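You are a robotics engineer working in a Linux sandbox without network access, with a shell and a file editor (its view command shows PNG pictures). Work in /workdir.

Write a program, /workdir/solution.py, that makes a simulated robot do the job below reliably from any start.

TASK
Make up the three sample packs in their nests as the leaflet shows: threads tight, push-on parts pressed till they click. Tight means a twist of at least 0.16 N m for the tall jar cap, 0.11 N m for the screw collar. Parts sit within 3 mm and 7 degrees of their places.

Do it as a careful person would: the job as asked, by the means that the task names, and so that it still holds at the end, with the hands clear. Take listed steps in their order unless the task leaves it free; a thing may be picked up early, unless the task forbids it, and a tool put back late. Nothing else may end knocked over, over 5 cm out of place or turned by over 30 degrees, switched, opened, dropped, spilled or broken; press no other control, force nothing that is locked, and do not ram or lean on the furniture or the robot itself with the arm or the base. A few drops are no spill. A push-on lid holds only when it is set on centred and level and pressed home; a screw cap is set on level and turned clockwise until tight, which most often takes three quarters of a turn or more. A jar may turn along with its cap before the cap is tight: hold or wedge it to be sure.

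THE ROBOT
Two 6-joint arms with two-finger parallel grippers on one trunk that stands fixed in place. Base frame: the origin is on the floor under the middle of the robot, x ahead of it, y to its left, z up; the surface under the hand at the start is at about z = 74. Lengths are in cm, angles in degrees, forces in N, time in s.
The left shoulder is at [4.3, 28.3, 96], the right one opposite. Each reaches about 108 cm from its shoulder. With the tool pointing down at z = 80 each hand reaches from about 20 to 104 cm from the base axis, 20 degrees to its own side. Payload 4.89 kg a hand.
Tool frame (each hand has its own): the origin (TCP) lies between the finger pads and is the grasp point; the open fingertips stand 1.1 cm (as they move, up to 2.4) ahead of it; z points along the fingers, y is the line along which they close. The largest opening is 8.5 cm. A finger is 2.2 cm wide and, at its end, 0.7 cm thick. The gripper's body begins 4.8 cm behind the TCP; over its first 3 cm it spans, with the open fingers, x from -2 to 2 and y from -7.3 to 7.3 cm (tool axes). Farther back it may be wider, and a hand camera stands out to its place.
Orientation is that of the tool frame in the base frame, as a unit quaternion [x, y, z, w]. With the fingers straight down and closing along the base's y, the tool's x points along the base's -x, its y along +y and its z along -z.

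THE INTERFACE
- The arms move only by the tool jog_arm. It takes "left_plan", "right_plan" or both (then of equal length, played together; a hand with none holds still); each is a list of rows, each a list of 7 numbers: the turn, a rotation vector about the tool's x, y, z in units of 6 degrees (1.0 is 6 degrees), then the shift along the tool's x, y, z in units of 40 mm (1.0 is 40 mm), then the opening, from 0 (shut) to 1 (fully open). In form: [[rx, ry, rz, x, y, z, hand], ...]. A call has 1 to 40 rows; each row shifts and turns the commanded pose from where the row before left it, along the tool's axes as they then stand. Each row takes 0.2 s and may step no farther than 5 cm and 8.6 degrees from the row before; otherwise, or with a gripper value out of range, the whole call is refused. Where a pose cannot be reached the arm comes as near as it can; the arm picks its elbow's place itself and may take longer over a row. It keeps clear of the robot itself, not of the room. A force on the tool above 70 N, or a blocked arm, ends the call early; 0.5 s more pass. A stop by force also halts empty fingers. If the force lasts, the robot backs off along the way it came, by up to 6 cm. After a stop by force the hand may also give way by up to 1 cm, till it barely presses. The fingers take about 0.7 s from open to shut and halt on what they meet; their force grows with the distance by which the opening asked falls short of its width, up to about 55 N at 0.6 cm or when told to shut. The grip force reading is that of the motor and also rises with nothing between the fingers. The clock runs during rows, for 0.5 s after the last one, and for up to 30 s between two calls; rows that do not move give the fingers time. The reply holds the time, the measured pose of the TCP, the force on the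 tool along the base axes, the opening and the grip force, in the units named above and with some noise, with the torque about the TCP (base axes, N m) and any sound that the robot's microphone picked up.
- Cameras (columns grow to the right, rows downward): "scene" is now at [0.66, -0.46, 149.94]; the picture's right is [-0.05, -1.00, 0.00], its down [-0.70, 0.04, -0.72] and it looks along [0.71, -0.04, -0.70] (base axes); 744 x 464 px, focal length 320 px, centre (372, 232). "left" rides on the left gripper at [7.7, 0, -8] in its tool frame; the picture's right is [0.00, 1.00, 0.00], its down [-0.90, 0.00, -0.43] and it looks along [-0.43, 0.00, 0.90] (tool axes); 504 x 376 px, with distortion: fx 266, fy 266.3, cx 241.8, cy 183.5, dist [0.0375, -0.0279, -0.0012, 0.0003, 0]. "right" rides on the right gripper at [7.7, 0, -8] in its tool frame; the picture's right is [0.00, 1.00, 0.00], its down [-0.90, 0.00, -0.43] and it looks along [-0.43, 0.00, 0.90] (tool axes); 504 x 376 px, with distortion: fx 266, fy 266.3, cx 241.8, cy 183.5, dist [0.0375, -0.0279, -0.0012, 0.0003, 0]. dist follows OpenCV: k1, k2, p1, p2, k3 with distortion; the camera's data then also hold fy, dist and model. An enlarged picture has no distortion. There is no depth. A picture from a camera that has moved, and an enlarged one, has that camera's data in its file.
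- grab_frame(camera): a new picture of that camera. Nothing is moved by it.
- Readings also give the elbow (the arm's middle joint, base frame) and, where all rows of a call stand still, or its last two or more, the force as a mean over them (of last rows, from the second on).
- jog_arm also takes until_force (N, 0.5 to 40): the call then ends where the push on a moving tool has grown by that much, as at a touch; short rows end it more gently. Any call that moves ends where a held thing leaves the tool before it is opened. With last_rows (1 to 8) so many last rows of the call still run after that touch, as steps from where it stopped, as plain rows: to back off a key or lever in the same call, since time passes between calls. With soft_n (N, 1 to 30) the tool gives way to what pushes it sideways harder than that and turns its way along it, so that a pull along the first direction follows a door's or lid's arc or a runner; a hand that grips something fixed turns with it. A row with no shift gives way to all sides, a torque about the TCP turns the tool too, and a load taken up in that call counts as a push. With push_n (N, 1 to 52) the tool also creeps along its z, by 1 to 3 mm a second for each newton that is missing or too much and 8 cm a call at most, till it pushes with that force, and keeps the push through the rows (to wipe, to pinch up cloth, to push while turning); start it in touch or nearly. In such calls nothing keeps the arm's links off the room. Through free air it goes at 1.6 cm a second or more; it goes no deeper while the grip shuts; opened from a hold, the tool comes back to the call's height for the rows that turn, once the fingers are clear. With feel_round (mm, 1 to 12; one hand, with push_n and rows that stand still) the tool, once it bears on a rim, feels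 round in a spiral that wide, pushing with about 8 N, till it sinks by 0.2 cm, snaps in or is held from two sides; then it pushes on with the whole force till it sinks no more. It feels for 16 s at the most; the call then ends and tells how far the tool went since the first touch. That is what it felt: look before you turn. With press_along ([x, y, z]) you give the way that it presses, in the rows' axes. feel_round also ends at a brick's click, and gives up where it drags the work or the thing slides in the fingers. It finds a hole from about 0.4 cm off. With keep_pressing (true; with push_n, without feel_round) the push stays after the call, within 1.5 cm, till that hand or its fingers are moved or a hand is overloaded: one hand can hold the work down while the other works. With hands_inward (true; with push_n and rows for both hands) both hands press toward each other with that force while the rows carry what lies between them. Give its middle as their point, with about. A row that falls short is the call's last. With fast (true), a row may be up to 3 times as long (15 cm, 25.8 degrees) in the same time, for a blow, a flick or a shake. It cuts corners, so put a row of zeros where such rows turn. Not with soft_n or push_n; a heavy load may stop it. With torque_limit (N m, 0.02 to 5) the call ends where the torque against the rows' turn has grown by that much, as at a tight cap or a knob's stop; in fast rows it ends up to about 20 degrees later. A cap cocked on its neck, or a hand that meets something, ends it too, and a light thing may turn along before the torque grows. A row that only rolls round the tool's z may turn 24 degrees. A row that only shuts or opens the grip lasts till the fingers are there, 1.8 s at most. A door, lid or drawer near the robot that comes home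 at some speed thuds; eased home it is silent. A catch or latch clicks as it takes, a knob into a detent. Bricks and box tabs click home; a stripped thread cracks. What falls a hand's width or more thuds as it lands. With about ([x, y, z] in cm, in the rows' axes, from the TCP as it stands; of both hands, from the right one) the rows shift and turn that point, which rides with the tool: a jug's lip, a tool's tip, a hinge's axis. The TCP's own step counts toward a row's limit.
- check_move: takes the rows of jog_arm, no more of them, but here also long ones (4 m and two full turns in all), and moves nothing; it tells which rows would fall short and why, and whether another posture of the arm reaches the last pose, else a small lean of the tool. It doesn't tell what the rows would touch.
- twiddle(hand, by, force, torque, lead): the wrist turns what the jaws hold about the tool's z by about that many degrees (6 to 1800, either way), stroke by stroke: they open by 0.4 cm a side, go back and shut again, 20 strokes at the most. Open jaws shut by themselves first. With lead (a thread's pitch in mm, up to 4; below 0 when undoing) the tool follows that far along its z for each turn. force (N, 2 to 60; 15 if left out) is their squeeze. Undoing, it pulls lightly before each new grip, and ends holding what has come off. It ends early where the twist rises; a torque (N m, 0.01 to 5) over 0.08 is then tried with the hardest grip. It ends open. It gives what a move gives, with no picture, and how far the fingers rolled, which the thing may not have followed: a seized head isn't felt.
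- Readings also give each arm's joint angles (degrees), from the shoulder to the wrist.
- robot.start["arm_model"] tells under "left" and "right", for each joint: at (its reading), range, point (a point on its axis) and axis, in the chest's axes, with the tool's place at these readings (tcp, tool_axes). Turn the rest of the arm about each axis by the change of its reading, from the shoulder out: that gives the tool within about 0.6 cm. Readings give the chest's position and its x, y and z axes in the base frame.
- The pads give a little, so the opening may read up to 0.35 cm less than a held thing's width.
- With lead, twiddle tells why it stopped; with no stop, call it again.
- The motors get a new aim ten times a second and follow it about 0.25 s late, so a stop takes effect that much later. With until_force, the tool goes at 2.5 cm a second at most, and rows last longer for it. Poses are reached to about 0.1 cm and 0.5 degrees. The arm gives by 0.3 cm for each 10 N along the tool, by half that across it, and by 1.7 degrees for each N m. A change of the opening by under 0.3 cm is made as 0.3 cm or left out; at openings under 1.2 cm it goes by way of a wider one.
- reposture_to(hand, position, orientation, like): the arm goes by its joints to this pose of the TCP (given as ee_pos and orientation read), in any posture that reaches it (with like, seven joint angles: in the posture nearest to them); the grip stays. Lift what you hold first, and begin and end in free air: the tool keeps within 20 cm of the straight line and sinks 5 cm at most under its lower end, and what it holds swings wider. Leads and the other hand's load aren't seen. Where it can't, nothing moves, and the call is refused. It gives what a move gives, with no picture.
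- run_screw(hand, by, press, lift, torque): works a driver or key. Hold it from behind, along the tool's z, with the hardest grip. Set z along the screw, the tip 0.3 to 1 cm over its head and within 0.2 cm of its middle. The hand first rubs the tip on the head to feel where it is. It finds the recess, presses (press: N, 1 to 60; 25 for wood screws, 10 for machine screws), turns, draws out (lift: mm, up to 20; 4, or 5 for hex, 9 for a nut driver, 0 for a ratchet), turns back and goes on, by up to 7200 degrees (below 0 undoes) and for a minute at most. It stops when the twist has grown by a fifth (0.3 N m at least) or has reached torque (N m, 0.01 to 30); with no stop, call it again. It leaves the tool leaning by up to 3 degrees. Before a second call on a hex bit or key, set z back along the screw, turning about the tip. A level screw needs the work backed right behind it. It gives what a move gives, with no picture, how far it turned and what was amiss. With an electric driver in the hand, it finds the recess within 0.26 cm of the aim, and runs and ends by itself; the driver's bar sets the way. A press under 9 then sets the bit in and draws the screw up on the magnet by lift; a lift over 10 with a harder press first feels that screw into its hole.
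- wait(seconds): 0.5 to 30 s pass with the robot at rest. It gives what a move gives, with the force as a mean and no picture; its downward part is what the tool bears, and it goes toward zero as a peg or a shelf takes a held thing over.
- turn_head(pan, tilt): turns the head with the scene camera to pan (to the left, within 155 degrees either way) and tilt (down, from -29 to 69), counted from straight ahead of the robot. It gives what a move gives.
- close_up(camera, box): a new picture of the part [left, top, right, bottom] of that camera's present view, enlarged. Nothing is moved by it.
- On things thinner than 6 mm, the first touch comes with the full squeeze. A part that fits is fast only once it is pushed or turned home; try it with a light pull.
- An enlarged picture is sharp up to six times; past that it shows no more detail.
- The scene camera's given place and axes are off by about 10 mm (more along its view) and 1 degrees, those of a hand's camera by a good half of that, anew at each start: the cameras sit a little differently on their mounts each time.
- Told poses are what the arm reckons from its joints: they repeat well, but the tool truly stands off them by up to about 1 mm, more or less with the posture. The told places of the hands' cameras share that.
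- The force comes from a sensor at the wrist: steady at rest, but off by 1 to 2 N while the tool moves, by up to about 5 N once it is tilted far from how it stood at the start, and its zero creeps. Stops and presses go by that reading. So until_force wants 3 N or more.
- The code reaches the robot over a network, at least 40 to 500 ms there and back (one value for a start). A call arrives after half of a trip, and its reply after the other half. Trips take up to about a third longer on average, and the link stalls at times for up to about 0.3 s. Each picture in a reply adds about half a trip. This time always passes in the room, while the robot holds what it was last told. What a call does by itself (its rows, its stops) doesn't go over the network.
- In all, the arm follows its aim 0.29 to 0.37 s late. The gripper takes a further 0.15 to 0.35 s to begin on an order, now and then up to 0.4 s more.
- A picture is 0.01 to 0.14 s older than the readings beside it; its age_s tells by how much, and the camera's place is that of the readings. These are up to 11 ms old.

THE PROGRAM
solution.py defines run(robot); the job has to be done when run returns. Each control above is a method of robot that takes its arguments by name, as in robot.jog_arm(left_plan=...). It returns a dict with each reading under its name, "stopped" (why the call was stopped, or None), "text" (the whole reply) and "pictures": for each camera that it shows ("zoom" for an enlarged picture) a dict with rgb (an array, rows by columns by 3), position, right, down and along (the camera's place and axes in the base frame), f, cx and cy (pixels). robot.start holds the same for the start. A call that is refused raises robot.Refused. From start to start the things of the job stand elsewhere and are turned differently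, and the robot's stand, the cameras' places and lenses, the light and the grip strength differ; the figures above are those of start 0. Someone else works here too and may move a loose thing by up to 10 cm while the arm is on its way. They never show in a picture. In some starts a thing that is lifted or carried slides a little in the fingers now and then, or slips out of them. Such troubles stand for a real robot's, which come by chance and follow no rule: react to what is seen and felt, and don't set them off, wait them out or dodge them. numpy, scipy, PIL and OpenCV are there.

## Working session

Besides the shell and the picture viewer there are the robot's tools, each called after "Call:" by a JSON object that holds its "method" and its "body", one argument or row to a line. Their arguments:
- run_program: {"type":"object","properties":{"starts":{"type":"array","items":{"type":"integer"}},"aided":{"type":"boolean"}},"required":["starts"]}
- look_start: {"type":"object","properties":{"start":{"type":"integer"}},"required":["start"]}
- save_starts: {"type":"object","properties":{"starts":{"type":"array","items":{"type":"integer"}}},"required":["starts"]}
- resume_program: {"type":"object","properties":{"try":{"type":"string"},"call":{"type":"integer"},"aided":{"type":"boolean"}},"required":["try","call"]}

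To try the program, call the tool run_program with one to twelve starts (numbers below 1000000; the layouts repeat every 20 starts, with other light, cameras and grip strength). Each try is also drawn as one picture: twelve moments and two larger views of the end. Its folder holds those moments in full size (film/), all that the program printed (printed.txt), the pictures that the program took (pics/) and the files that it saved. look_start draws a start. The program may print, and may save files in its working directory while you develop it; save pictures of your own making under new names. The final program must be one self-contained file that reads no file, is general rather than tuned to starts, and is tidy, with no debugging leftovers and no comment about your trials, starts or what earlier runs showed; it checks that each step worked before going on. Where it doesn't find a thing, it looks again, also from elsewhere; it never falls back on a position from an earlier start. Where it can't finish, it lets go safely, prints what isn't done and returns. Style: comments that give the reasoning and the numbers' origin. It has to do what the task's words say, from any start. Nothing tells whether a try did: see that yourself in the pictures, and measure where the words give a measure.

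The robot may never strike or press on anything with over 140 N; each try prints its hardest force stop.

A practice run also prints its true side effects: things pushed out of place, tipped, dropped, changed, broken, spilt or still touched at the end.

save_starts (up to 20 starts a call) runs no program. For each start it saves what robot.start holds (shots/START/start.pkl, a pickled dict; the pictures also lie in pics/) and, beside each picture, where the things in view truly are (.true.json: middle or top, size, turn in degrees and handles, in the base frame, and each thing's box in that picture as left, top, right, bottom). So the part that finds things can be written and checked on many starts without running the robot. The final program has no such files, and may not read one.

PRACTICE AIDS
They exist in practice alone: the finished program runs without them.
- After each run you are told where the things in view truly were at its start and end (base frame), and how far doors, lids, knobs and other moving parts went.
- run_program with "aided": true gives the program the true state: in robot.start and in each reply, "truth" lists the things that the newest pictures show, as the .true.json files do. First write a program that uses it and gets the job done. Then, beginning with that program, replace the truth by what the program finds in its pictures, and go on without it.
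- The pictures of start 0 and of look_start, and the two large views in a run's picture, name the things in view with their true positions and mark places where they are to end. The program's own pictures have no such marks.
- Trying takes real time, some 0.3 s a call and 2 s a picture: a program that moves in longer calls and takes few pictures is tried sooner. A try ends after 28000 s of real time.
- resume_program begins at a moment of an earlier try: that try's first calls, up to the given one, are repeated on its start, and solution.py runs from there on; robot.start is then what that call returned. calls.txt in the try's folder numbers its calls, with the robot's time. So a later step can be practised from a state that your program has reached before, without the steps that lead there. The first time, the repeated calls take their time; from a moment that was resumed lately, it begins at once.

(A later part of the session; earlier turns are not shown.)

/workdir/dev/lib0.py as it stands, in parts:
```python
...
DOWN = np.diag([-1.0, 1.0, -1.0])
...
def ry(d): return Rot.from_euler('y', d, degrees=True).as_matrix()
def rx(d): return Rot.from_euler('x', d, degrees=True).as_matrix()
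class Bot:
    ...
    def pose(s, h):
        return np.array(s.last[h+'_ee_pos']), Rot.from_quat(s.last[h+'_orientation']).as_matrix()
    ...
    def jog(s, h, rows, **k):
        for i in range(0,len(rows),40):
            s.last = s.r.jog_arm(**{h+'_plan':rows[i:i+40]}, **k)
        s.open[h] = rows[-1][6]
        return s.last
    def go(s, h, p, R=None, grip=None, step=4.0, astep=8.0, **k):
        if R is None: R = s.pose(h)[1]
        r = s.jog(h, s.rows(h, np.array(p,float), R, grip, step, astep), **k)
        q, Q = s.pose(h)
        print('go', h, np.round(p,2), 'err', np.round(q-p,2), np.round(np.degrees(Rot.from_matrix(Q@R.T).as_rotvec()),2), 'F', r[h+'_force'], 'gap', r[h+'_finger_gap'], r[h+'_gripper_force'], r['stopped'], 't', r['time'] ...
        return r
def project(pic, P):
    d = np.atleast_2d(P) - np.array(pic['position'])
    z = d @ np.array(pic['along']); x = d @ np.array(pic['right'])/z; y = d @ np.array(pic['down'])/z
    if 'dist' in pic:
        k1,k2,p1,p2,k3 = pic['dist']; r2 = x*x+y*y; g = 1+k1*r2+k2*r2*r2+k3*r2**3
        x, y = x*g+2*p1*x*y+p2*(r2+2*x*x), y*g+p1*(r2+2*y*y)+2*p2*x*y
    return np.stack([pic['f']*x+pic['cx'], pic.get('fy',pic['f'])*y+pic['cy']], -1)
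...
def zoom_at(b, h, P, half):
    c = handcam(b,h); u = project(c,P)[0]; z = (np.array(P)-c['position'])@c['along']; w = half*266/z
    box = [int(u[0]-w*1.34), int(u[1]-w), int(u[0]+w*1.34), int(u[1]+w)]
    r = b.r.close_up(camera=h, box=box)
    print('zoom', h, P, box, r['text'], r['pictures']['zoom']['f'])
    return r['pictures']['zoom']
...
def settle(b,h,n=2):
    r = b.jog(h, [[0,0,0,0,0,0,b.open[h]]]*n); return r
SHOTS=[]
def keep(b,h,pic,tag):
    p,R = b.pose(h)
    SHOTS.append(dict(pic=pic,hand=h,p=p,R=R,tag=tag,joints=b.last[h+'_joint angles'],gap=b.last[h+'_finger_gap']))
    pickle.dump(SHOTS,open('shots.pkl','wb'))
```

View /tmp/a.png

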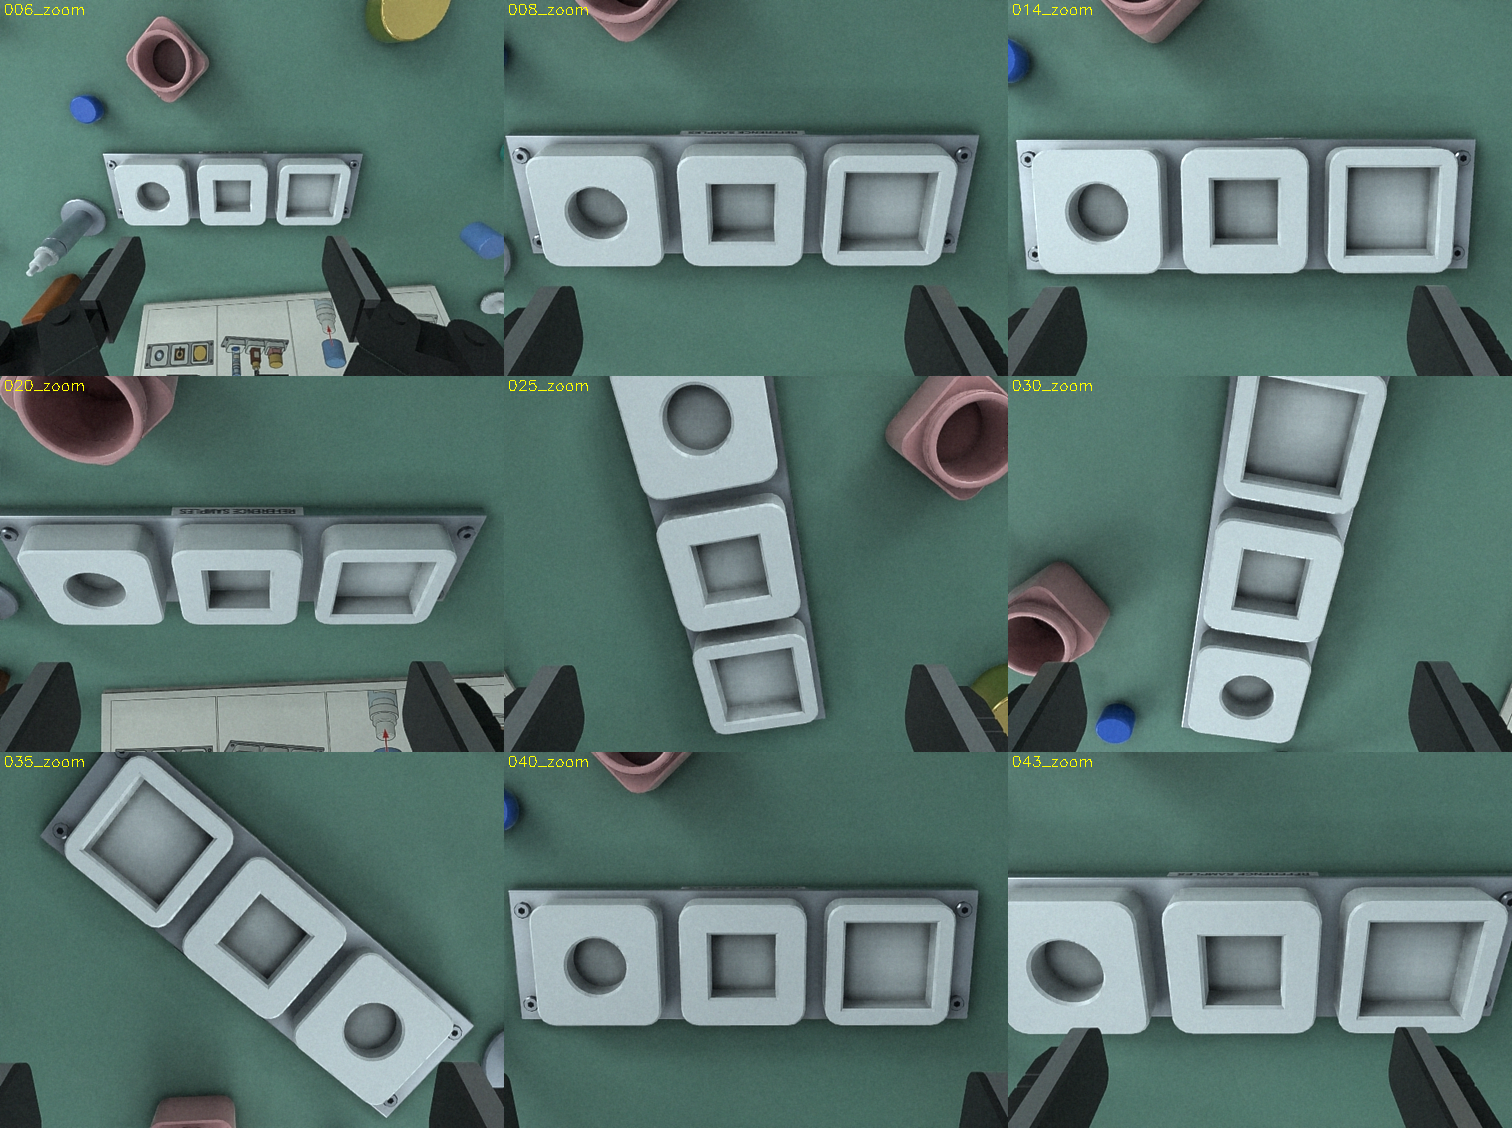

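```bash
cd /workdir; cat > dev/vis.py <<'EOF'
import numpy as np, cv2, pickle
from scipy.spatial.transform import Rotation as Rot
from scipy.ndimage import map_coordinates
def rz(d): return Rot.from_euler('z', d, degrees=True).as_matrix()
def rv(v): return Rot.from_rotvec(np.radians(v)).as_matrix()
def frame(R=np.eye(3), p=(0,0,0)):
    T=np.eye(4); T[:3,:3]=R; T[:3,3]=p; return T
def inv(T): return frame(T[:3,:3].T, -T[:3,:3].T@T[:3,3])
def app(T,P): return np.asarray(P)@T[:3,:3].T+T[:3,3]
def nudge(v): return frame(rv(v[3:6]), v[:3])
class View:
    def __init__(s,pic,fix=np.eye(4),off=0.5):
        R=Rot.from_matrix(np.column_stack([pic['right'],pic['down'],pic['along']])).as_matrix()
        s.told=frame(R,pic['position']); s.T=s.told@fix
        s.f=pic['f']; s.c=np.array([pic['cx'],pic['cy']])-off; s.rgb=pic['rgb']
        s.img=cv2.GaussianBlur(np.sqrt(s.rgb.astype(np.float32)+8),(0,0),1.0)
    def pix(s,C): return s.f*C[...,:2]/C[...,2:]+s.c
    def project(s,P): return s.pix(app(inv(s.T),P))
    def sample(s,uv):
        return cv2.remap(s.img,uv[...,0].astype(np.float32),uv[...,1].astype(np.float32),cv2.INTER_CUBIC,borderMode=cv2.BORDER_REPLICATE)
    def edge_near(s,uv,n,reach):
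        k=np.arange(-reach-1.5,reach+1.51,0.5)
        a=s.sample(uv[:,None]+k[None,:,None]*n[:,None])
        g=np.linalg.norm(a[:,4:]-a[:,:-4],axis=2); k=k[2:-2]
        peak=(g[:,1:-1]>=g[:,:-2])&(g[:,1:-1]>g[:,2:])
        sc=np.minimum(g[:,1:-1],1.5+0.2*g[:,1:-1])*peak*np.exp(-0.5*(k[1:-1]/reach)**2)
        j=sc.argmax(1)+1; i=np.arange(len(j))
        l,m,r=g[i,j-1],g[i,j],g[i,j+1]
        d=k[j]+0.25*(l-r)/np.minimum(l-2*m+r,-1e-6)
        ok=(sc.max(1)>0)&(uv>3).all(1)&(uv<np.array(s.rgb.shape[1::-1])-4).all(1)
        return d,m*ok
def outline(half,corner,n=64):
    """rounded square, n columns of normals plus the four straight sides"""
    a=(np.arange(n//4+1)/(n//4)*90)[None]+np.arange(4)[:,None]*90
    a=np.radians(a); mid=np.radians(45+90*np.arange(4))[:,None]
    e=(half-corner)*2**.5
    return np.stack([corner*np.cos(a)+e*np.cos(mid),corner*np.sin(a)+e*np.sin(mid)],-1).reshape(-1,2)
def resample(poly,step,closed=True):
    if closed: poly=np.vstack([poly,poly[:1]])
    L=np.r_[0,np.cumsum(np.linalg.norm(np.diff(poly,axis=0),axis=1))]
    return L
def draw(v,P,col=(255,0,0),sc=2,im=None):
    if im is None: im=cv2.resize(v.rgb,None,fx=sc,fy=sc,interpolation=cv2.INTER_CUBIC)
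    for u in (v.project(P)+.5)*sc-.5:
        if abs(u).max()<5000: cv2.circle(im,tuple(np.int32(np.round(u*16))),8,col,-1,cv2.LINE_AA,4)
    return im
EOF
cat > /tmp/a.py <<'EOF'
import sys; sys.path.insert(0,'/workdir/dev')
from vis import *
S=pickle.load(open('/workdir/runs/005_start0/shots.pkl','rb'))
for s in S:
    v=View(s['pic']); M=inv(frame(s['R'],s['p']))@v.told
    print(s['hand'],s['tag'],np.round(M[:3,3],2),np.round(M[:3,2],4),np.round(M[:3,0],4))
for k in range(20):
    d=pickle.load(open(f'/workdir/shots/{k}/start.pkl','rb'))
    o=[]
    for h in ('left','right'):
        v=View(d['pictures'][h]); M=inv(frame(Rot.from_quat(d[h+'_orientation']).as_matrix(),d[h+'_ee_pos']))@v.told
        o+=[np.round(M[:3,3],2),np.round(M[:3,2],3)]
    print(k,*o)
v=View(S[9]['pic'])
cv2.imwrite('/tmp/a.png',cv2.resize(v.rgb[90:300],None,fx=3,fy=3,interpolation=cv2.INTER_CUBIC)[:,:,::-1])
EOF
python3 /tmp/a.py
```

```text
left full [ 7.65  0.15 -7.98] [-0.4298 -0.0026  0.9029] [-9.0e-04  1.0e+00  2.4e-03]
left frame [ 7.65  0.15 -7.98] [-0.4298 -0.0026  0.9029] [-9.0e-04  1.0e+00  2.4e-03]
left nest [ 7.65  0.15 -7.98] [-0.4298 -0.0026  0.9029] [-9.0e-04  1.0e+00  2.4e-03]
left nest [ 7.65  0.17 -8.02] [-0.4301 -0.0019  0.9028] [-9.0e-04  1.0e+00  1.7e-03]
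left nest [ 7.65  0.17 -7.99] [-0.4296 -0.0022  0.903 ] [5.0e-04 1.0e+00 2.7e-03]
left nest [ 7.55  0.01 -8.01] [-4.274e-01  2.000e-04  9.041e-01] [-0.0017  1.     -0.001 ]
left nest [ 7.84  0.05 -8.02] [-0.4327 -0.0018  0.9015] [-0.0011  1.      0.0015]
left nest [ 7.79 -0.07 -7.99] [-4.309e-01  7.000e-04  9.024e-01] [ 3.e-04  1.e+00 -6.e-04]
left nest [ 7.66  0.16 -8.01] [-0.4289 -0.0026  0.9033] [-0.0012  1.      0.0023]
left nest [ 7.66  0.13 -8.01] [-0.4301 -0.0026  0.9028] [-7.0e-04  1.0e+00  2.5e-03]
right full [ 7.66 -0.17 -8.15] [-0.4296 -0.0026  0.903 ] [-8.0e-04  1.0e+00  2.5e-03]
right frame [ 7.66 -0.17 -8.15] [-0.4296 -0.0026  0.903 ] [-8.0e-04  1.0e+00  2.5e-03]
right nest [ 7.66 -0.17 -8.15] [-0.4296 -0.0026  0.903 ] [-8.0e-04  1.0e+00  2.5e-03]
right nest [ 7.71 -0.15 -8.13] [-0.4298 -0.0034  0.9029] [-0.0011  1.      0.0033]
right nest [ 7.63 -0.16 -8.12] [-4.281e-01 -5.000e-04  9.037e-01] [9.e-04 1.e+00 1.e-03]
right nest [ 7.52 -0.01 -8.12] [-4.320e-01 -4.000e-04  9.019e-01] [-6.e-04  1.e+00  1.e-04]
right nest [ 7.87 -0.04 -8.14] [-4.278e-01 -6.000e-04  9.039e-01] [-5.e-04  1.e+00  4.e-04]
right nest [ 7.84  0.12 -8.05] [-0.4298  0.0014  0.9029] [-2.0e-04  1.0e+00 -1.7e-03]
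right nest [ 7.67 -0.17 -8.15] [-0.4293 -0.002   0.9032] [-8.0e-04  1.0e+00  1.9e-03]
right nest [ 7.66 -0.17 -8.12] [-0.4302 -0.0022  0.9027] [3.0e-04 1.0e+00 2.6e-03]
0 [ 7.65  0.16 -7.99] [-0.43  -0.003  0.903] [ 7.67 -0.18 -8.13] [-0.43  -0.002  0.903]
1 [ 7.56  0.11 -8.01] [-0.429  0.001  0.903] [ 7.76 -0.22 -8.18] [-0.429 -0.     0.904]
2 [ 7.79 -0.05 -7.99] [-0.43   0.001  0.903] [ 7.55  0.14 -8.1 ] [-0.43   0.     0.903]
3 [ 7.64  0.09 -7.98] [-0.431  0.002  0.902] [ 7.7  -0.15 -8.09] [-0.429  0.002  0.903]
4 [ 7.82  0.08 -7.99] [-0.43   0.     0.903] [ 7.72 -0.04 -8.  ] [-0.431  0.     0.903]
5 [ 7.7   0.16 -8.01] [-0.429  0.     0.903] [ 7.63 -0.18 -8.1 ] [-0.43   0.001  0.903]
6 [ 7.76  0.13 -7.99] [-0.429  0.001  0.903] [ 7.6  -0.09 -8.07] [-0.43   0.001  0.903]
7 [ 7.84  0.09 -8.01] [-0.429  0.002  0.903] [ 7.48 -0.02 -8.14] [-0.429  0.001  0.903]
8 [ 7.82 -0.11 -8.02] [-0.429 -0.001  0.903] [ 7.57  0.18 -8.14] [-0.429 -0.     0.903]
9 [ 7.53 -0.05 -7.99] [-0.432 -0.001  0.902] [ 7.86 -0.04 -8.15] [-0.431  0.     0.902]
10 [ 7.83  0.03 -8.01] [-0.43  -0.     0.903] [ 7.53  0.01 -8.13] [-0.429 -0.     0.903]
11 [ 7.8  -0.08 -8.  ] [-0.431  0.     0.902] [ 7.6   0.13 -8.13] [-0.43   0.001  0.903]
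12 [ 7.81  0.14 -8.  ] [-0.43   0.002  0.903] [ 7.5  -0.08 -8.15] [-0.43   0.001  0.903]
13 [ 7.76  0.13 -8.03] [-0.429 -0.     0.903] [ 7.55 -0.13 -8.14] [-0.43  -0.     0.903]
14 [ 7.64  0.16 -8.05] [-0.432 -0.002  0.902] [ 7.67 -0.24 -8.18] [-0.431 -0.002  0.903]
15 [ 7.58  0.08 -8.02] [-0.429  0.001  0.903] [ 7.75 -0.14 -8.12] [-0.43   0.     0.903]
16 [ 7.61  0.1  -7.98] [-0.43  -0.     0.903] [ 7.72 -0.16 -8.18] [-0.428 -0.     0.904]
17 [ 7.67 -0.17 -8.01] [-0.429 -0.001  0.903] [ 7.81  0.16 -8.13] [-0.429 -0.001  0.903]
18 [ 7.51 -0.07 -8.03] [-0.428  0.     0.904] [ 7.93 -0.04 -8.11] [-0.429  0.     0.903]
19 [ 7.73 -0.12 -7.98] [-0.43  -0.001  0.903] [ 7.72  0.13 -8.09] [-0.43  -0.     0.903]
```

View /tmp/a.png

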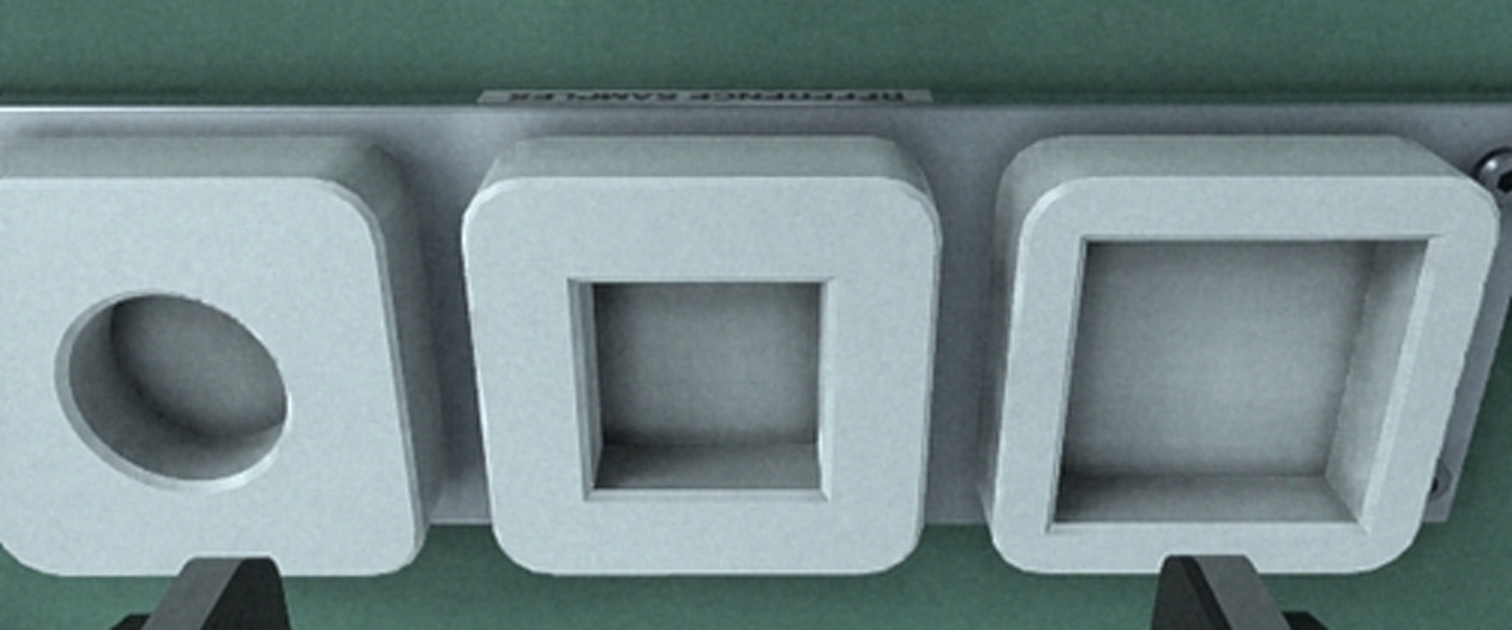

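```bash
cd /workdir; cat >> dev/vis.py <<'EOF'
MOUNT=frame(Rot.from_matrix(np.column_stack([[0,1,0],[-0.903,0,-0.43],[-0.43,0,0.903]])).as_matrix(),[7.7,0,-8])
def ring(half,corner,z,at=(0,0),n=24,m=8):
    """points and tangents"""
    P=[];T=[]
    for q in range(4):
        R=rz(90*q); e=half-corner; p=[];t=[]
        if e>1e-6:
            for u in np.linspace(-e,e,m+2)[1:-1]: p.append([half,u,z]); t.append([0,1,0])
        if corner>1e-6:
            k=n//4 if e<1e-6 else 3
            for a in np.radians((np.arange(k)+.5)/k*90):
                p.append([e+corner*np.cos(a),e+corner*np.sin(a),z]); t.append([-np.sin(a),np.cos(a),0])
        P.append(np.array(p)@R.T);T.append(np.array(t)@R.T)
    return np.vstack(P)+[*at,0],np.vstack(T)
def fit(model,x,views,reaches,prior=None,verbose=False,eps=1e-4):
    """model(x,k)->(P,T) in camera k's frame"""
    x=np.array(x,float); x0=x.copy()
    for reach in reaches:
        J=[];r=[];W=[];K=[]
        for k,v in enumerate(views):
            P,T=model(x,k); uv=v.pix(P); t=v.pix(P+0.01*T)-uv; t/=np.linalg.norm(t,axis=1,keepdims=True)+1e-12
            n=t[:,::-1]*[1,-1]
            d,g=v.edge_near(uv,n,reach)
            J.append(np.stack([((v.pix(model(x+eps*e,k)[0])-uv)*n).sum(1)/eps for e in np.eye(len(x))],1)); r.append(d); W.append(np.clip(g/1.0,0,1)*(g>0.25)); K.append(np.full(len(d),k))
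        J=np.vstack(J);r=np.hstack(r);W=np.hstack(W);K=np.hstack(K)
        dx=np.zeros(len(x)); L=np.diag(1/np.array(prior,float)**2) if prior is not None else np.eye(len(x))*1e-6
        for it in range(6):
            e=r-J@dx; w=W/(1+(e/(0.3+reach*0.15*(1 if it>1 else 3)))**2)**2
            H=J.T@(J*w[:,None])+L; dx=np.linalg.solve(H,J.T@(w*r)-L@(x-x0))
        x+=dx
    e=r-J@dx
    if verbose: print('med abs',[round(float(np.median(abs(e[(K==k)&(W>0)]))),2) for k in range(len(views))])
    return x,np.sqrt(np.diag(np.linalg.inv(H)))*0.4,e,W,K
EOF
cat > /tmp/a.py <<'EOF'
import sys; sys.path.insert(0,'/workdir/dev')
from vis import *
np.set_printoptions(precision=3,suppress=True,linewidth=170)
S=[s for s in pickle.load(open('/workdir/runs/005_start0/shots.pkl','rb')) if s['tag']!='frame']
def nest(g):
    pitch,half,cor,zo,zp,a,b,c=g
    L=[ring(half,cor,zo,(0,y)) for y in (pitch,0,-pitch)]+[ring(a,0,zp,(0,pitch)),ring(b,0,zp),ring(c,c,zp,(0,-pitch))]
    return np.vstack([l[0] for l in L]),np.vstack([l[1] for l in L])
for off in (0,0.5,1):
 for use in ('tool','cam'):
  for h in ('left','right'):
    SS=[s for s in S if s['hand']==h]; V=[View(s['pic'],off=off) for s in SS]
    B=[frame(s['R'],s['p'])@MOUNT if use=='tool' else v.told for s,v in zip(SS,V)]
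    def model(x,k):
        P,T=nest(x[9:]); M=inv(B[k]@nudge(x[:6]))@frame(rz(x[8]),[x[6],x[7],0])
        return app(M,P),T@M[:3,:3].T
    x=np.r_[np.zeros(6),77.8,1.,0,8.4,3.7,1.0,76.4,76.4,2.75,2.0,1.8]
    x,*_=fit(model,x,V,[30,20,14,10,10,6],prior=[1,1,1,1,1,1,5,5,5]+[.01]*8)
    x,sd,e,W,K=fit(model,x,V,[8,6,4,3,3,2,2],verbose=True)
    print(off,use,h,x[:6],x[6:9],x[9:])
    if off==.5 and use=='tool' and h=='left':
        print(sd)
        ims=[]
        for k in (1,4,3,8):
            v=V[k]; v.T=np.eye(4); ims.append(draw(v,model(x,k)[0],sc=1.5))
        cv2.imwrite('/tmp/a.png',np.vstack([np.hstack(ims[:2]),np.hstack(ims[2:])])[:,:,::-1])
EOF
time python3 /tmp/a.py
```

```text
med abs [0.47, 0.26, 0.58, 0.21, 0.25, 0.34, 0.25, 0.19, 0.37]
0 tool left [ 0.342 -0.095 -0.904  0.202  0.152  0.181] [78.539  1.006  0.022] [ 8.582  3.697  1.046 76.884 76.839  2.637  1.926  1.733]
med abs [0.4, 0.22, 0.36, 0.53, 0.19, 0.16, 0.19, 0.13, 0.16]
0 tool right [ 0.064  0.493  0.064 -0.279  0.686  0.046] [78.477  0.981 -0.091] [ 8.615  3.719  1.061 76.97  76.924  2.64   1.933  1.732]
med abs [0.46, 0.21, 0.14, 0.39, 0.2, 0.15, 0.2, 0.15, 0.2]
0 cam left [ 0.311 -0.219 -0.945  0.014  0.197  0.187] [78.547  1.069  0.029] [ 8.598  3.703  1.04  76.869 76.825  2.641  1.938  1.741]
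med abs [0.39, 0.17, 0.19, 0.39, 0.15, 0.19, 0.2, 0.15, 0.26]
0 cam right [-0.003  0.415  0.172 -0.342  0.811 -0.129] [78.493  0.741  0.123] [ 8.61   3.715  1.052 77.008 76.951  2.637  1.932  1.731]
med abs [0.25, 0.25, 0.58, 0.22, 0.23, 0.32, 0.24, 0.18, 0.32]
0.5 tool left [ 0.319 -0.121 -0.924  0.207  0.14   0.165] [78.54   1.006  0.043] [ 8.588  3.699  1.047 76.886 76.844  2.639  1.929  1.735]
[0.006 0.007 0.02  0.012 0.011 0.035 0.002 0.001 0.038 0.006 0.003 0.008 0.006 0.006 0.002 0.002 0.003]
med abs [0.18, 0.21, 0.36, 0.51, 0.2, 0.15, 0.18, 0.13, 0.16]
0.5 tool right [ 0.044  0.481  0.075 -0.254  0.671  0.013] [78.477  0.982 -0.051] [ 8.611  3.719  1.059 76.976 76.931  2.639  1.933  1.73 ]
med abs [0.22, 0.19, 0.16, 0.4, 0.18, 0.15, 0.21, 0.13, 0.18]
0.5 cam left [ 0.291 -0.238 -0.955  0.03   0.182  0.165] [78.547  1.069  0.059] [ 8.601  3.704  1.042 76.872 76.828  2.642  1.939  1.741]
med abs [0.21, 0.16, 0.18, 0.38, 0.16, 0.18, 0.19, 0.14, 0.2]
0.5 cam right [-0.023  0.4    0.161 -0.32   0.797 -0.149] [78.494  0.741  0.152] [ 8.612  3.716  1.053 77.014 76.957  2.638  1.932  1.731]
med abs [0.11, 0.27, 0.6, 0.23, 0.22, 0.32, 0.25, 0.15, 0.25]
1 tool left [ 0.298 -0.152 -0.944  0.207  0.126  0.14 ] [78.541  1.008  0.075] [ 8.594  3.702  1.046 76.886 76.845  2.641  1.933  1.736]
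med abs [0.19, 0.21, 0.35, 0.49, 0.19, 0.15, 0.19, 0.15, 0.16]
1 tool right [ 0.024  0.467  0.073 -0.23   0.654 -0.01 ] [78.477  0.983 -0.018] [ 8.611  3.719  1.058 76.982 76.938  2.638  1.932  1.73 ]
med abs [0.11, 0.19, 0.17, 0.39, 0.18, 0.16, 0.21, 0.13, 0.16]
1 cam left [ 0.27  -0.255 -0.966  0.05   0.166  0.148] [78.548  1.07   0.084] [ 8.603  3.705  1.045 76.879 76.835  2.643  1.94   1.74 ]
med abs [0.19, 0.16, 0.17, 0.4, 0.17, 0.17, 0.18, 0.13, 0.16]
1 cam right [-0.044  0.386  0.157 -0.297  0.784 -0.179] [78.495  0.742  0.187] [ 8.613  3.717  1.054 77.02  76.965  2.638  1.932  1.732]
real	0m27.796s
user	0m27.789s
sys	0m0.164s
```

View /tmp/a.png

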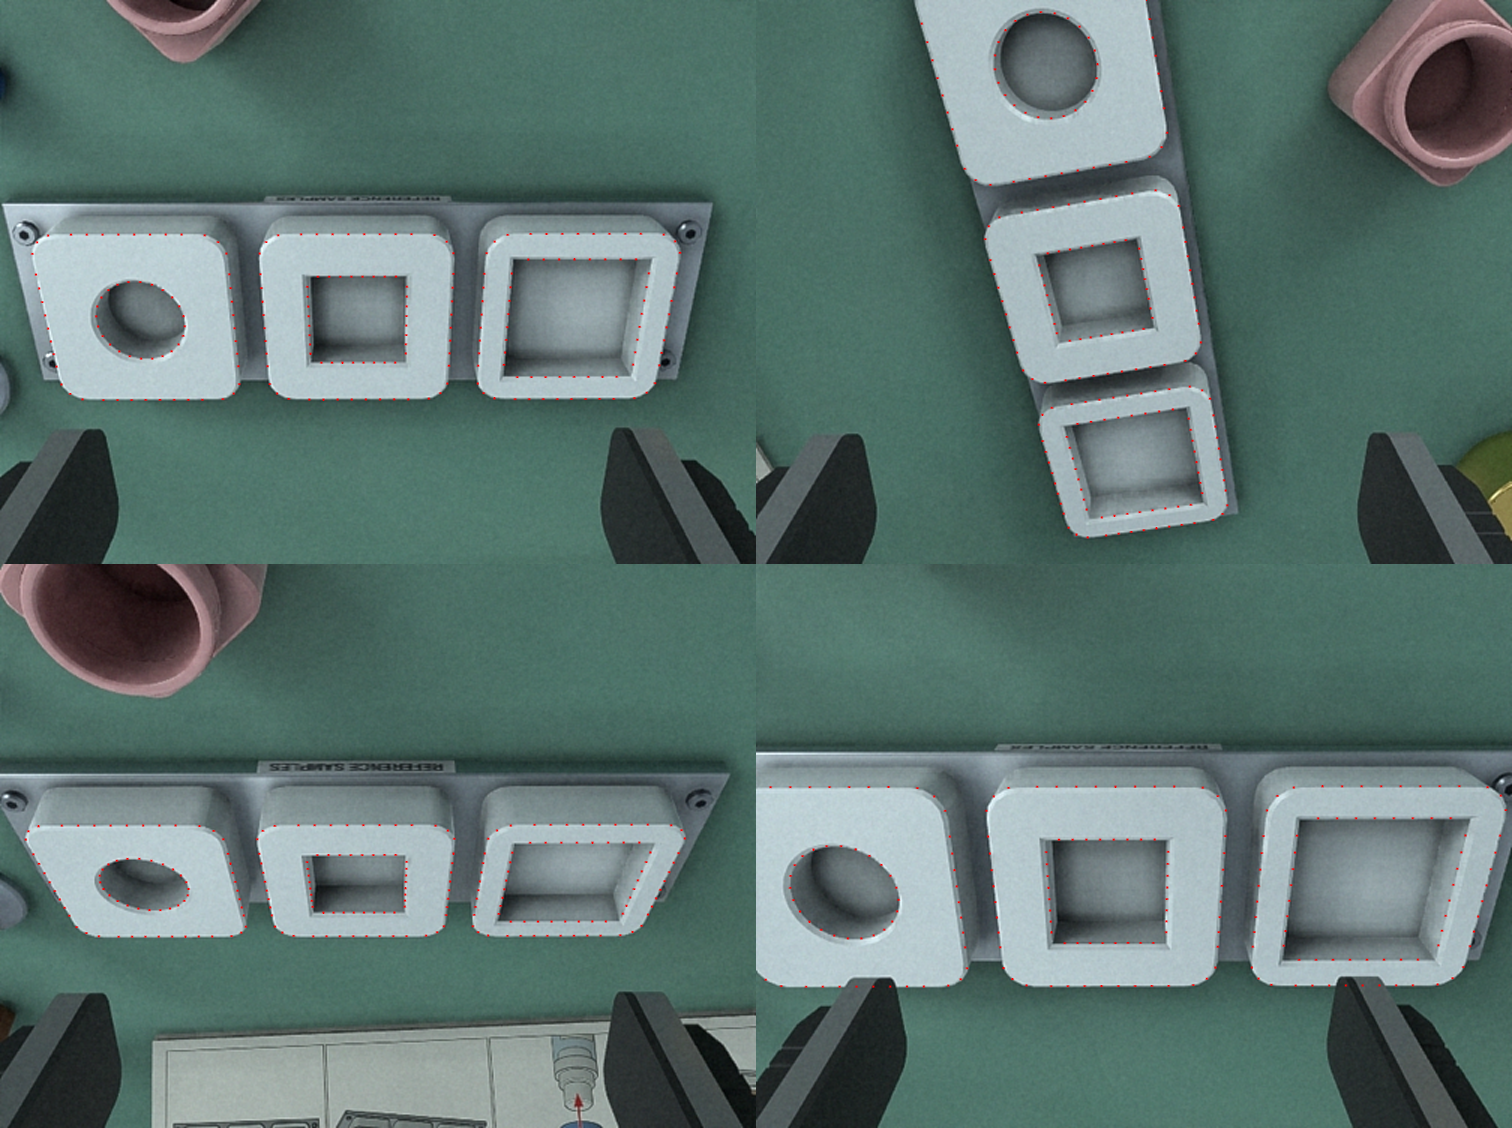

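```bash
cd /workdir; cat >> dev/lib0.py <<'EOF'
def tip(g): return 1.1+np.sqrt(5.75**2-(3.7-(8.53-g)/2)**2)-4.4
def zoom_tool(b,h,P,half):
    p,R=b.pose(h); return zoom_at(b,h,p+R@np.array(P),half)
EOF
cat dev/lib0.py > solution.py; cat >> solution.py <<'EOF'
# name: hand, width, tip height over the foot, yaw, bottom z
G={'square jar':('left',5.2,2.5,43),'refill pod':('left',4.4,3.9,0),'sealing disc':('left',1.4,1.1,0),'tall jar cap':('left',5.5,1.0,0),'airless actuator':('left',2.2,0.6,0),'blue overcap':('left',3.5,1.2,0),
 'square bottle':('right',3.8,4.5,22),'dip tube pump':('right',1.3,6.9,0),'airless barrel':('right',3.4,5.5,0),'follower piston':('right',2.6,0.8,0),'screw collar':('right',3.1,0.6,0),'spout head':('right',1.9,0.6,-65),'airless pump':('right',2.8,2.0,0)}
def run(robot):
    b = Bot(robot)
    T = {t['name']:t for t in robot.start['truth']}
    cur=None
    for n,(h,w,th,yaw) in G.items():
        o='right' if h=='left' else 'left'; s=1 if h=='left' else -1
        if cur!=h:
            cur=h
            b.go(h,[62,s*30,102],DOWN)
            b.go(o,[62,-s*30,102],DOWN)
            Ro=rz(s*90)@ry(-64.5)@DOWN
            b.go(o,[62,-s*25,104],rz(s*90)@DOWN)
            b.go(o,[62,-s*12,103],Ro); settle(b,o,3)
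        c=np.array(T[n]['centre']); foot=T[n]['foot_top_z'][0]
        if n=='spout head': c[:2]-=0.85*np.array([np.cos(np.radians(-65)),np.sin(np.radians(-65))])
        R=rz(yaw)@DOWN; z=foot+th+tip(w); op=min(1,(w+2)/8.5)
        b.go(h,[c[0],c[1],92],R,grip=op); settle(b,h,2)
        keep(b,h,zoom_at(b,h,c,5),n+' hover')
        b.go(h,[c[0],c[1],z],R,step=2); settle(b,h,2)
        keep(b,h,zoom_at(b,h,c,4.5),n+' around')
        r=b.jog(h,[[0,0,0,0,0,0,0]]*2)
        print(n,'gap',r[h+'_finger_gap'],r[h+'_gripper_force'],r[h+'_force'],r['time'])
        b.go(h,[c[0],c[1],98],R,step=2)
        mid=z-c[2]
        b.go(h,[62,0,100+mid],rz(-s*90)@DOWN); settle(b,h,3)
        print(n,'gap',b.last[h+'_finger_gap'],b.last[h+'_force'])
        keep(b,h,zoom_tool(b,h,[0,0,mid],3.8),n+' held')
        half=max(T[n]['size'][2]/2+0.8,T[n]['size'][0]/2+.3,1.7)
        keep(b,o,zoom_at(b,o,[62,0,100],half),n+' side'); SHOTS[-1]['other']=b.pose(h); SHOTS[-1]['mid']=mid
        R2=rx(-s*45)@rz(-s*90)@DOWN
        b.go(h,np.array([62,0,100])-mid*R2[:,2],R2); settle(b,h,3)
        keep(b,o,zoom_at(b,o,[62,0,100],half+.3),n+' below'); SHOTS[-1]['other']=b.pose(h); SHOTS[-1]['mid']=mid
        b.go(h,[62,s*5,100+mid],rz(-s*45)@DOWN)
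        b.go(h,[c[0],c[1],98],R); settle(b,h,2)
        b.go(h,[c[0],c[1],z+1],R,step=2)
        b.go(h,[c[0],c[1],z-0.3],R,step=.2,until_force=4)
        b.jog(h,[[0,0,0,0,0,0,op]]*2)
        b.go(h,[c[0],c[1],95],R)
    pickle.dump(SHOTS,open('shots.pkl','wb'))
EOF
```

```text
(no output)
```

Call:
{"method": "run_program", "body": {
  "starts": [0],
  "aided": true
}}

```text
start 0: the program ran to its end; ended at 468 s after 296 calls; force stops 0; side effects: none; picture: runs/006_start0/film.png
truly, at the start (base frame, cm): square jar middle [65.2, -4.5, 76.3], turned -47.0 degrees; refill pod middle [73.9, 32.5, 76.2], turned -28.0 degrees; sealing disc middle [97.5, 39.3, 75.0], turned -149.0 degrees; square bottle middle [94.3, -22.4, 78.0], turned 22.0 degrees; dip tube pump middle [82.9, -17.7, 79.2], turned -65.0 degrees; airless barrel middle [79.3, -39.3, 77.9], turned 155.0 degrees; follower piston middle [69.5, -13.6, 74.8], turned 4.0 degrees; tall jar cap middle [60.9, 15.8, 75.5], turned 42.0 degrees; screw collar middle [59.8, -22.8, 74.9], turned 29.0 degrees; spout head middle [86.1, -32.6, 75.0], turned 25.0 degrees; airless pump middle [72.5, -45.2, 75.8], turned 143.0 degrees; airless actuator middle [90.5, 40.4, 74.8], turned 143.0 degrees; blue overcap middle [85.5, 32.0, 75.5], turned 84.0 degrees; dip tube stand middle [82.9, -17.7, 77.6], turned -65.0 degrees
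truly, at the end (base frame, cm): square jar middle [65.2, -4.5, 76.3], turned -47.0 degrees; refill pod middle [74.0, 32.4, 76.2], turned -31.0 degrees; sealing disc middle [62.1, 1.7, 75.0], turned -111.0 degrees; square bottle middle [95.9, -32.4, 75.9], turned -73.0 degrees; dip tube pump middle [83.0, -17.7, 79.2], turned -64.0 degrees; airless barrel middle [79.3, -39.4, 77.9], turned 155.0 degrees; follower piston middle [69.5, -13.6, 74.8], turned 4.0 degrees; tall jar cap middle [60.9, 15.7, 75.5], turned 42.0 degrees; screw collar middle [59.8, -22.8, 74.9], turned 28.0 degrees; spout head middle [86.1, -32.6, 75.0], turned 26.0 degrees; airless pump middle [72.2, -45.2, 75.8], turned 135.0 degrees; airless actuator middle [90.6, 40.4, 74.8], turned 139.0 degrees; blue overcap middle [85.4, 32.0, 75.5], turned 82.0 degrees; dip tube stand middle [82.9, -17.7, 77.6], turned -65.0 degrees; approved bin middle [108.2, -53.0, 77.7], turned -92.0 degrees
8.04] err [-0.05  0.11  0.05] [0.06 0.1  0.  ] F [0.0, 0.5, 0.5] gap 1.88 55.4 None t 428.1 []
go right [ 85.74 -31.83  76.74] err [-0.01  0.01  0.25] [0.06 0.1  0.  ] F [-0.2, 0.1, 0.4] gap 1.88 55.0 stopped in row 7 (right hand): the force on the tool changed by as much as was asked; the commanded pose now lies on the row's line, as far along as the tool got t 430.4 []
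go right [ 85.74 -31.83  95.  ] err [-0.03 -0.07 -0.02] [0.06 0.1  0.  ] F [0.0, 0.3, -0.3] gap 3.88 0.0 None t 433.8 []
go right [ 72.5 -45.2  92. ] err [0.06 0.03 0.  ] [ 0.23  0.   -0.11] F [0.0, 0.1, 0.4] gap 4.89 0.0 None t 436.3 []
zoom right [ 72.5 -45.2  75.8] [169, 94, 311, 199] 3.56 times; it has an f, cx and cy of its own 946.5
go right [ 72.5  -45.2   78.39] err [ 0.06 -0.01  0.05] [ 0.23 -0.23 -0.11] F [0.0, 0.3, 0.6] gap 4.89 0.1 None t 439.7 []
zoom right [ 72.5 -45.2  75.8] [117, 138, 366, 324] 2.04 times; it has an f, cx and cy of its own 541.9
airless pump gap 2.8 55.2 [0.3, 0.3, 0.8] 442.7
go right [ 72.5 -45.2  98. ] err [-0.01  0.01 -0.09] [ 0.   -0.23 -0.11] F [-0.4, 0.1, -0.3] gap 2.8 54.7 None t 445.4 []
go right [ 62.     0.   102.59] err [-0.19  0.01 -0.09] [-0.08  0.24  0.16] F [0.0, -0.1, 0.0] gap 2.8 54.9 None t 448.6 []
airless pump gap 2.8 [-0.3, 0.2, 0.4]
zoom right [ 6.18263432e+01 -3.36671894e-02  9.99309565e+01] [136, 154, 347, 311] 2.40 times; it has an f, cx and cy of its own 638.8
zoom left [62, 0, 100] [201, 156, 285, 219] 5.98 times; it has an f, cx and cy of its own 1592.0
go right [ 62.    -1.83 101.83] err [-0.01  0.02 -0.  ] [-0.21  0.16  0.24] F [1.7, -0.3, 1.0] gap 2.76 55.5 None t 452.2 []
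zoom left [62, 0, 100] [196, 153, 290, 222] 5.37 times; it has an f, cx and cy of its own 1427.5
go right [ 62.    -5.   102.59] err [-0.02 -0.04  0.02] [ 0.13 -0.32 -0.08] F [-0.6, 0.6, 0.3] gap 2.76 54.2 None t 455.9 []
go right [ 72.5 -45.2  98. ] err [-0.03 -0.03 -0.06] [0.23 0.34 0.11] F [0.2, 0.1, 0.9] gap 2.76 54.8 None t 458.9 []
go right [ 72.5  -45.2   79.39] err [ 0.03 -0.05  0.04] [-0.34  0.11  0.11] F [-0.4, -0.1, 0.1] gap 2.76 55.3 None t 462.7 []
go right [ 72.5  -45.2   78.09] err [ 0.06 -0.05  0.76] [-0.34  0.    0.11] F [-0.3, 0.1, 1.0] gap 2.76 55.0 stopped in row 6 (right hand): the force on the tool changed by as much as was asked; the commanded pose now lies on the row's line, as far along as the tool got t 464.4 []
go right [ 72.5 -45.2  95. ] err [-0.05 -0.03  0.02] [ 0.23 -0.23  0.  ] F [-0.5, 0.2, -0.1] gap 4.84 0.2 None t 467.7 []
```

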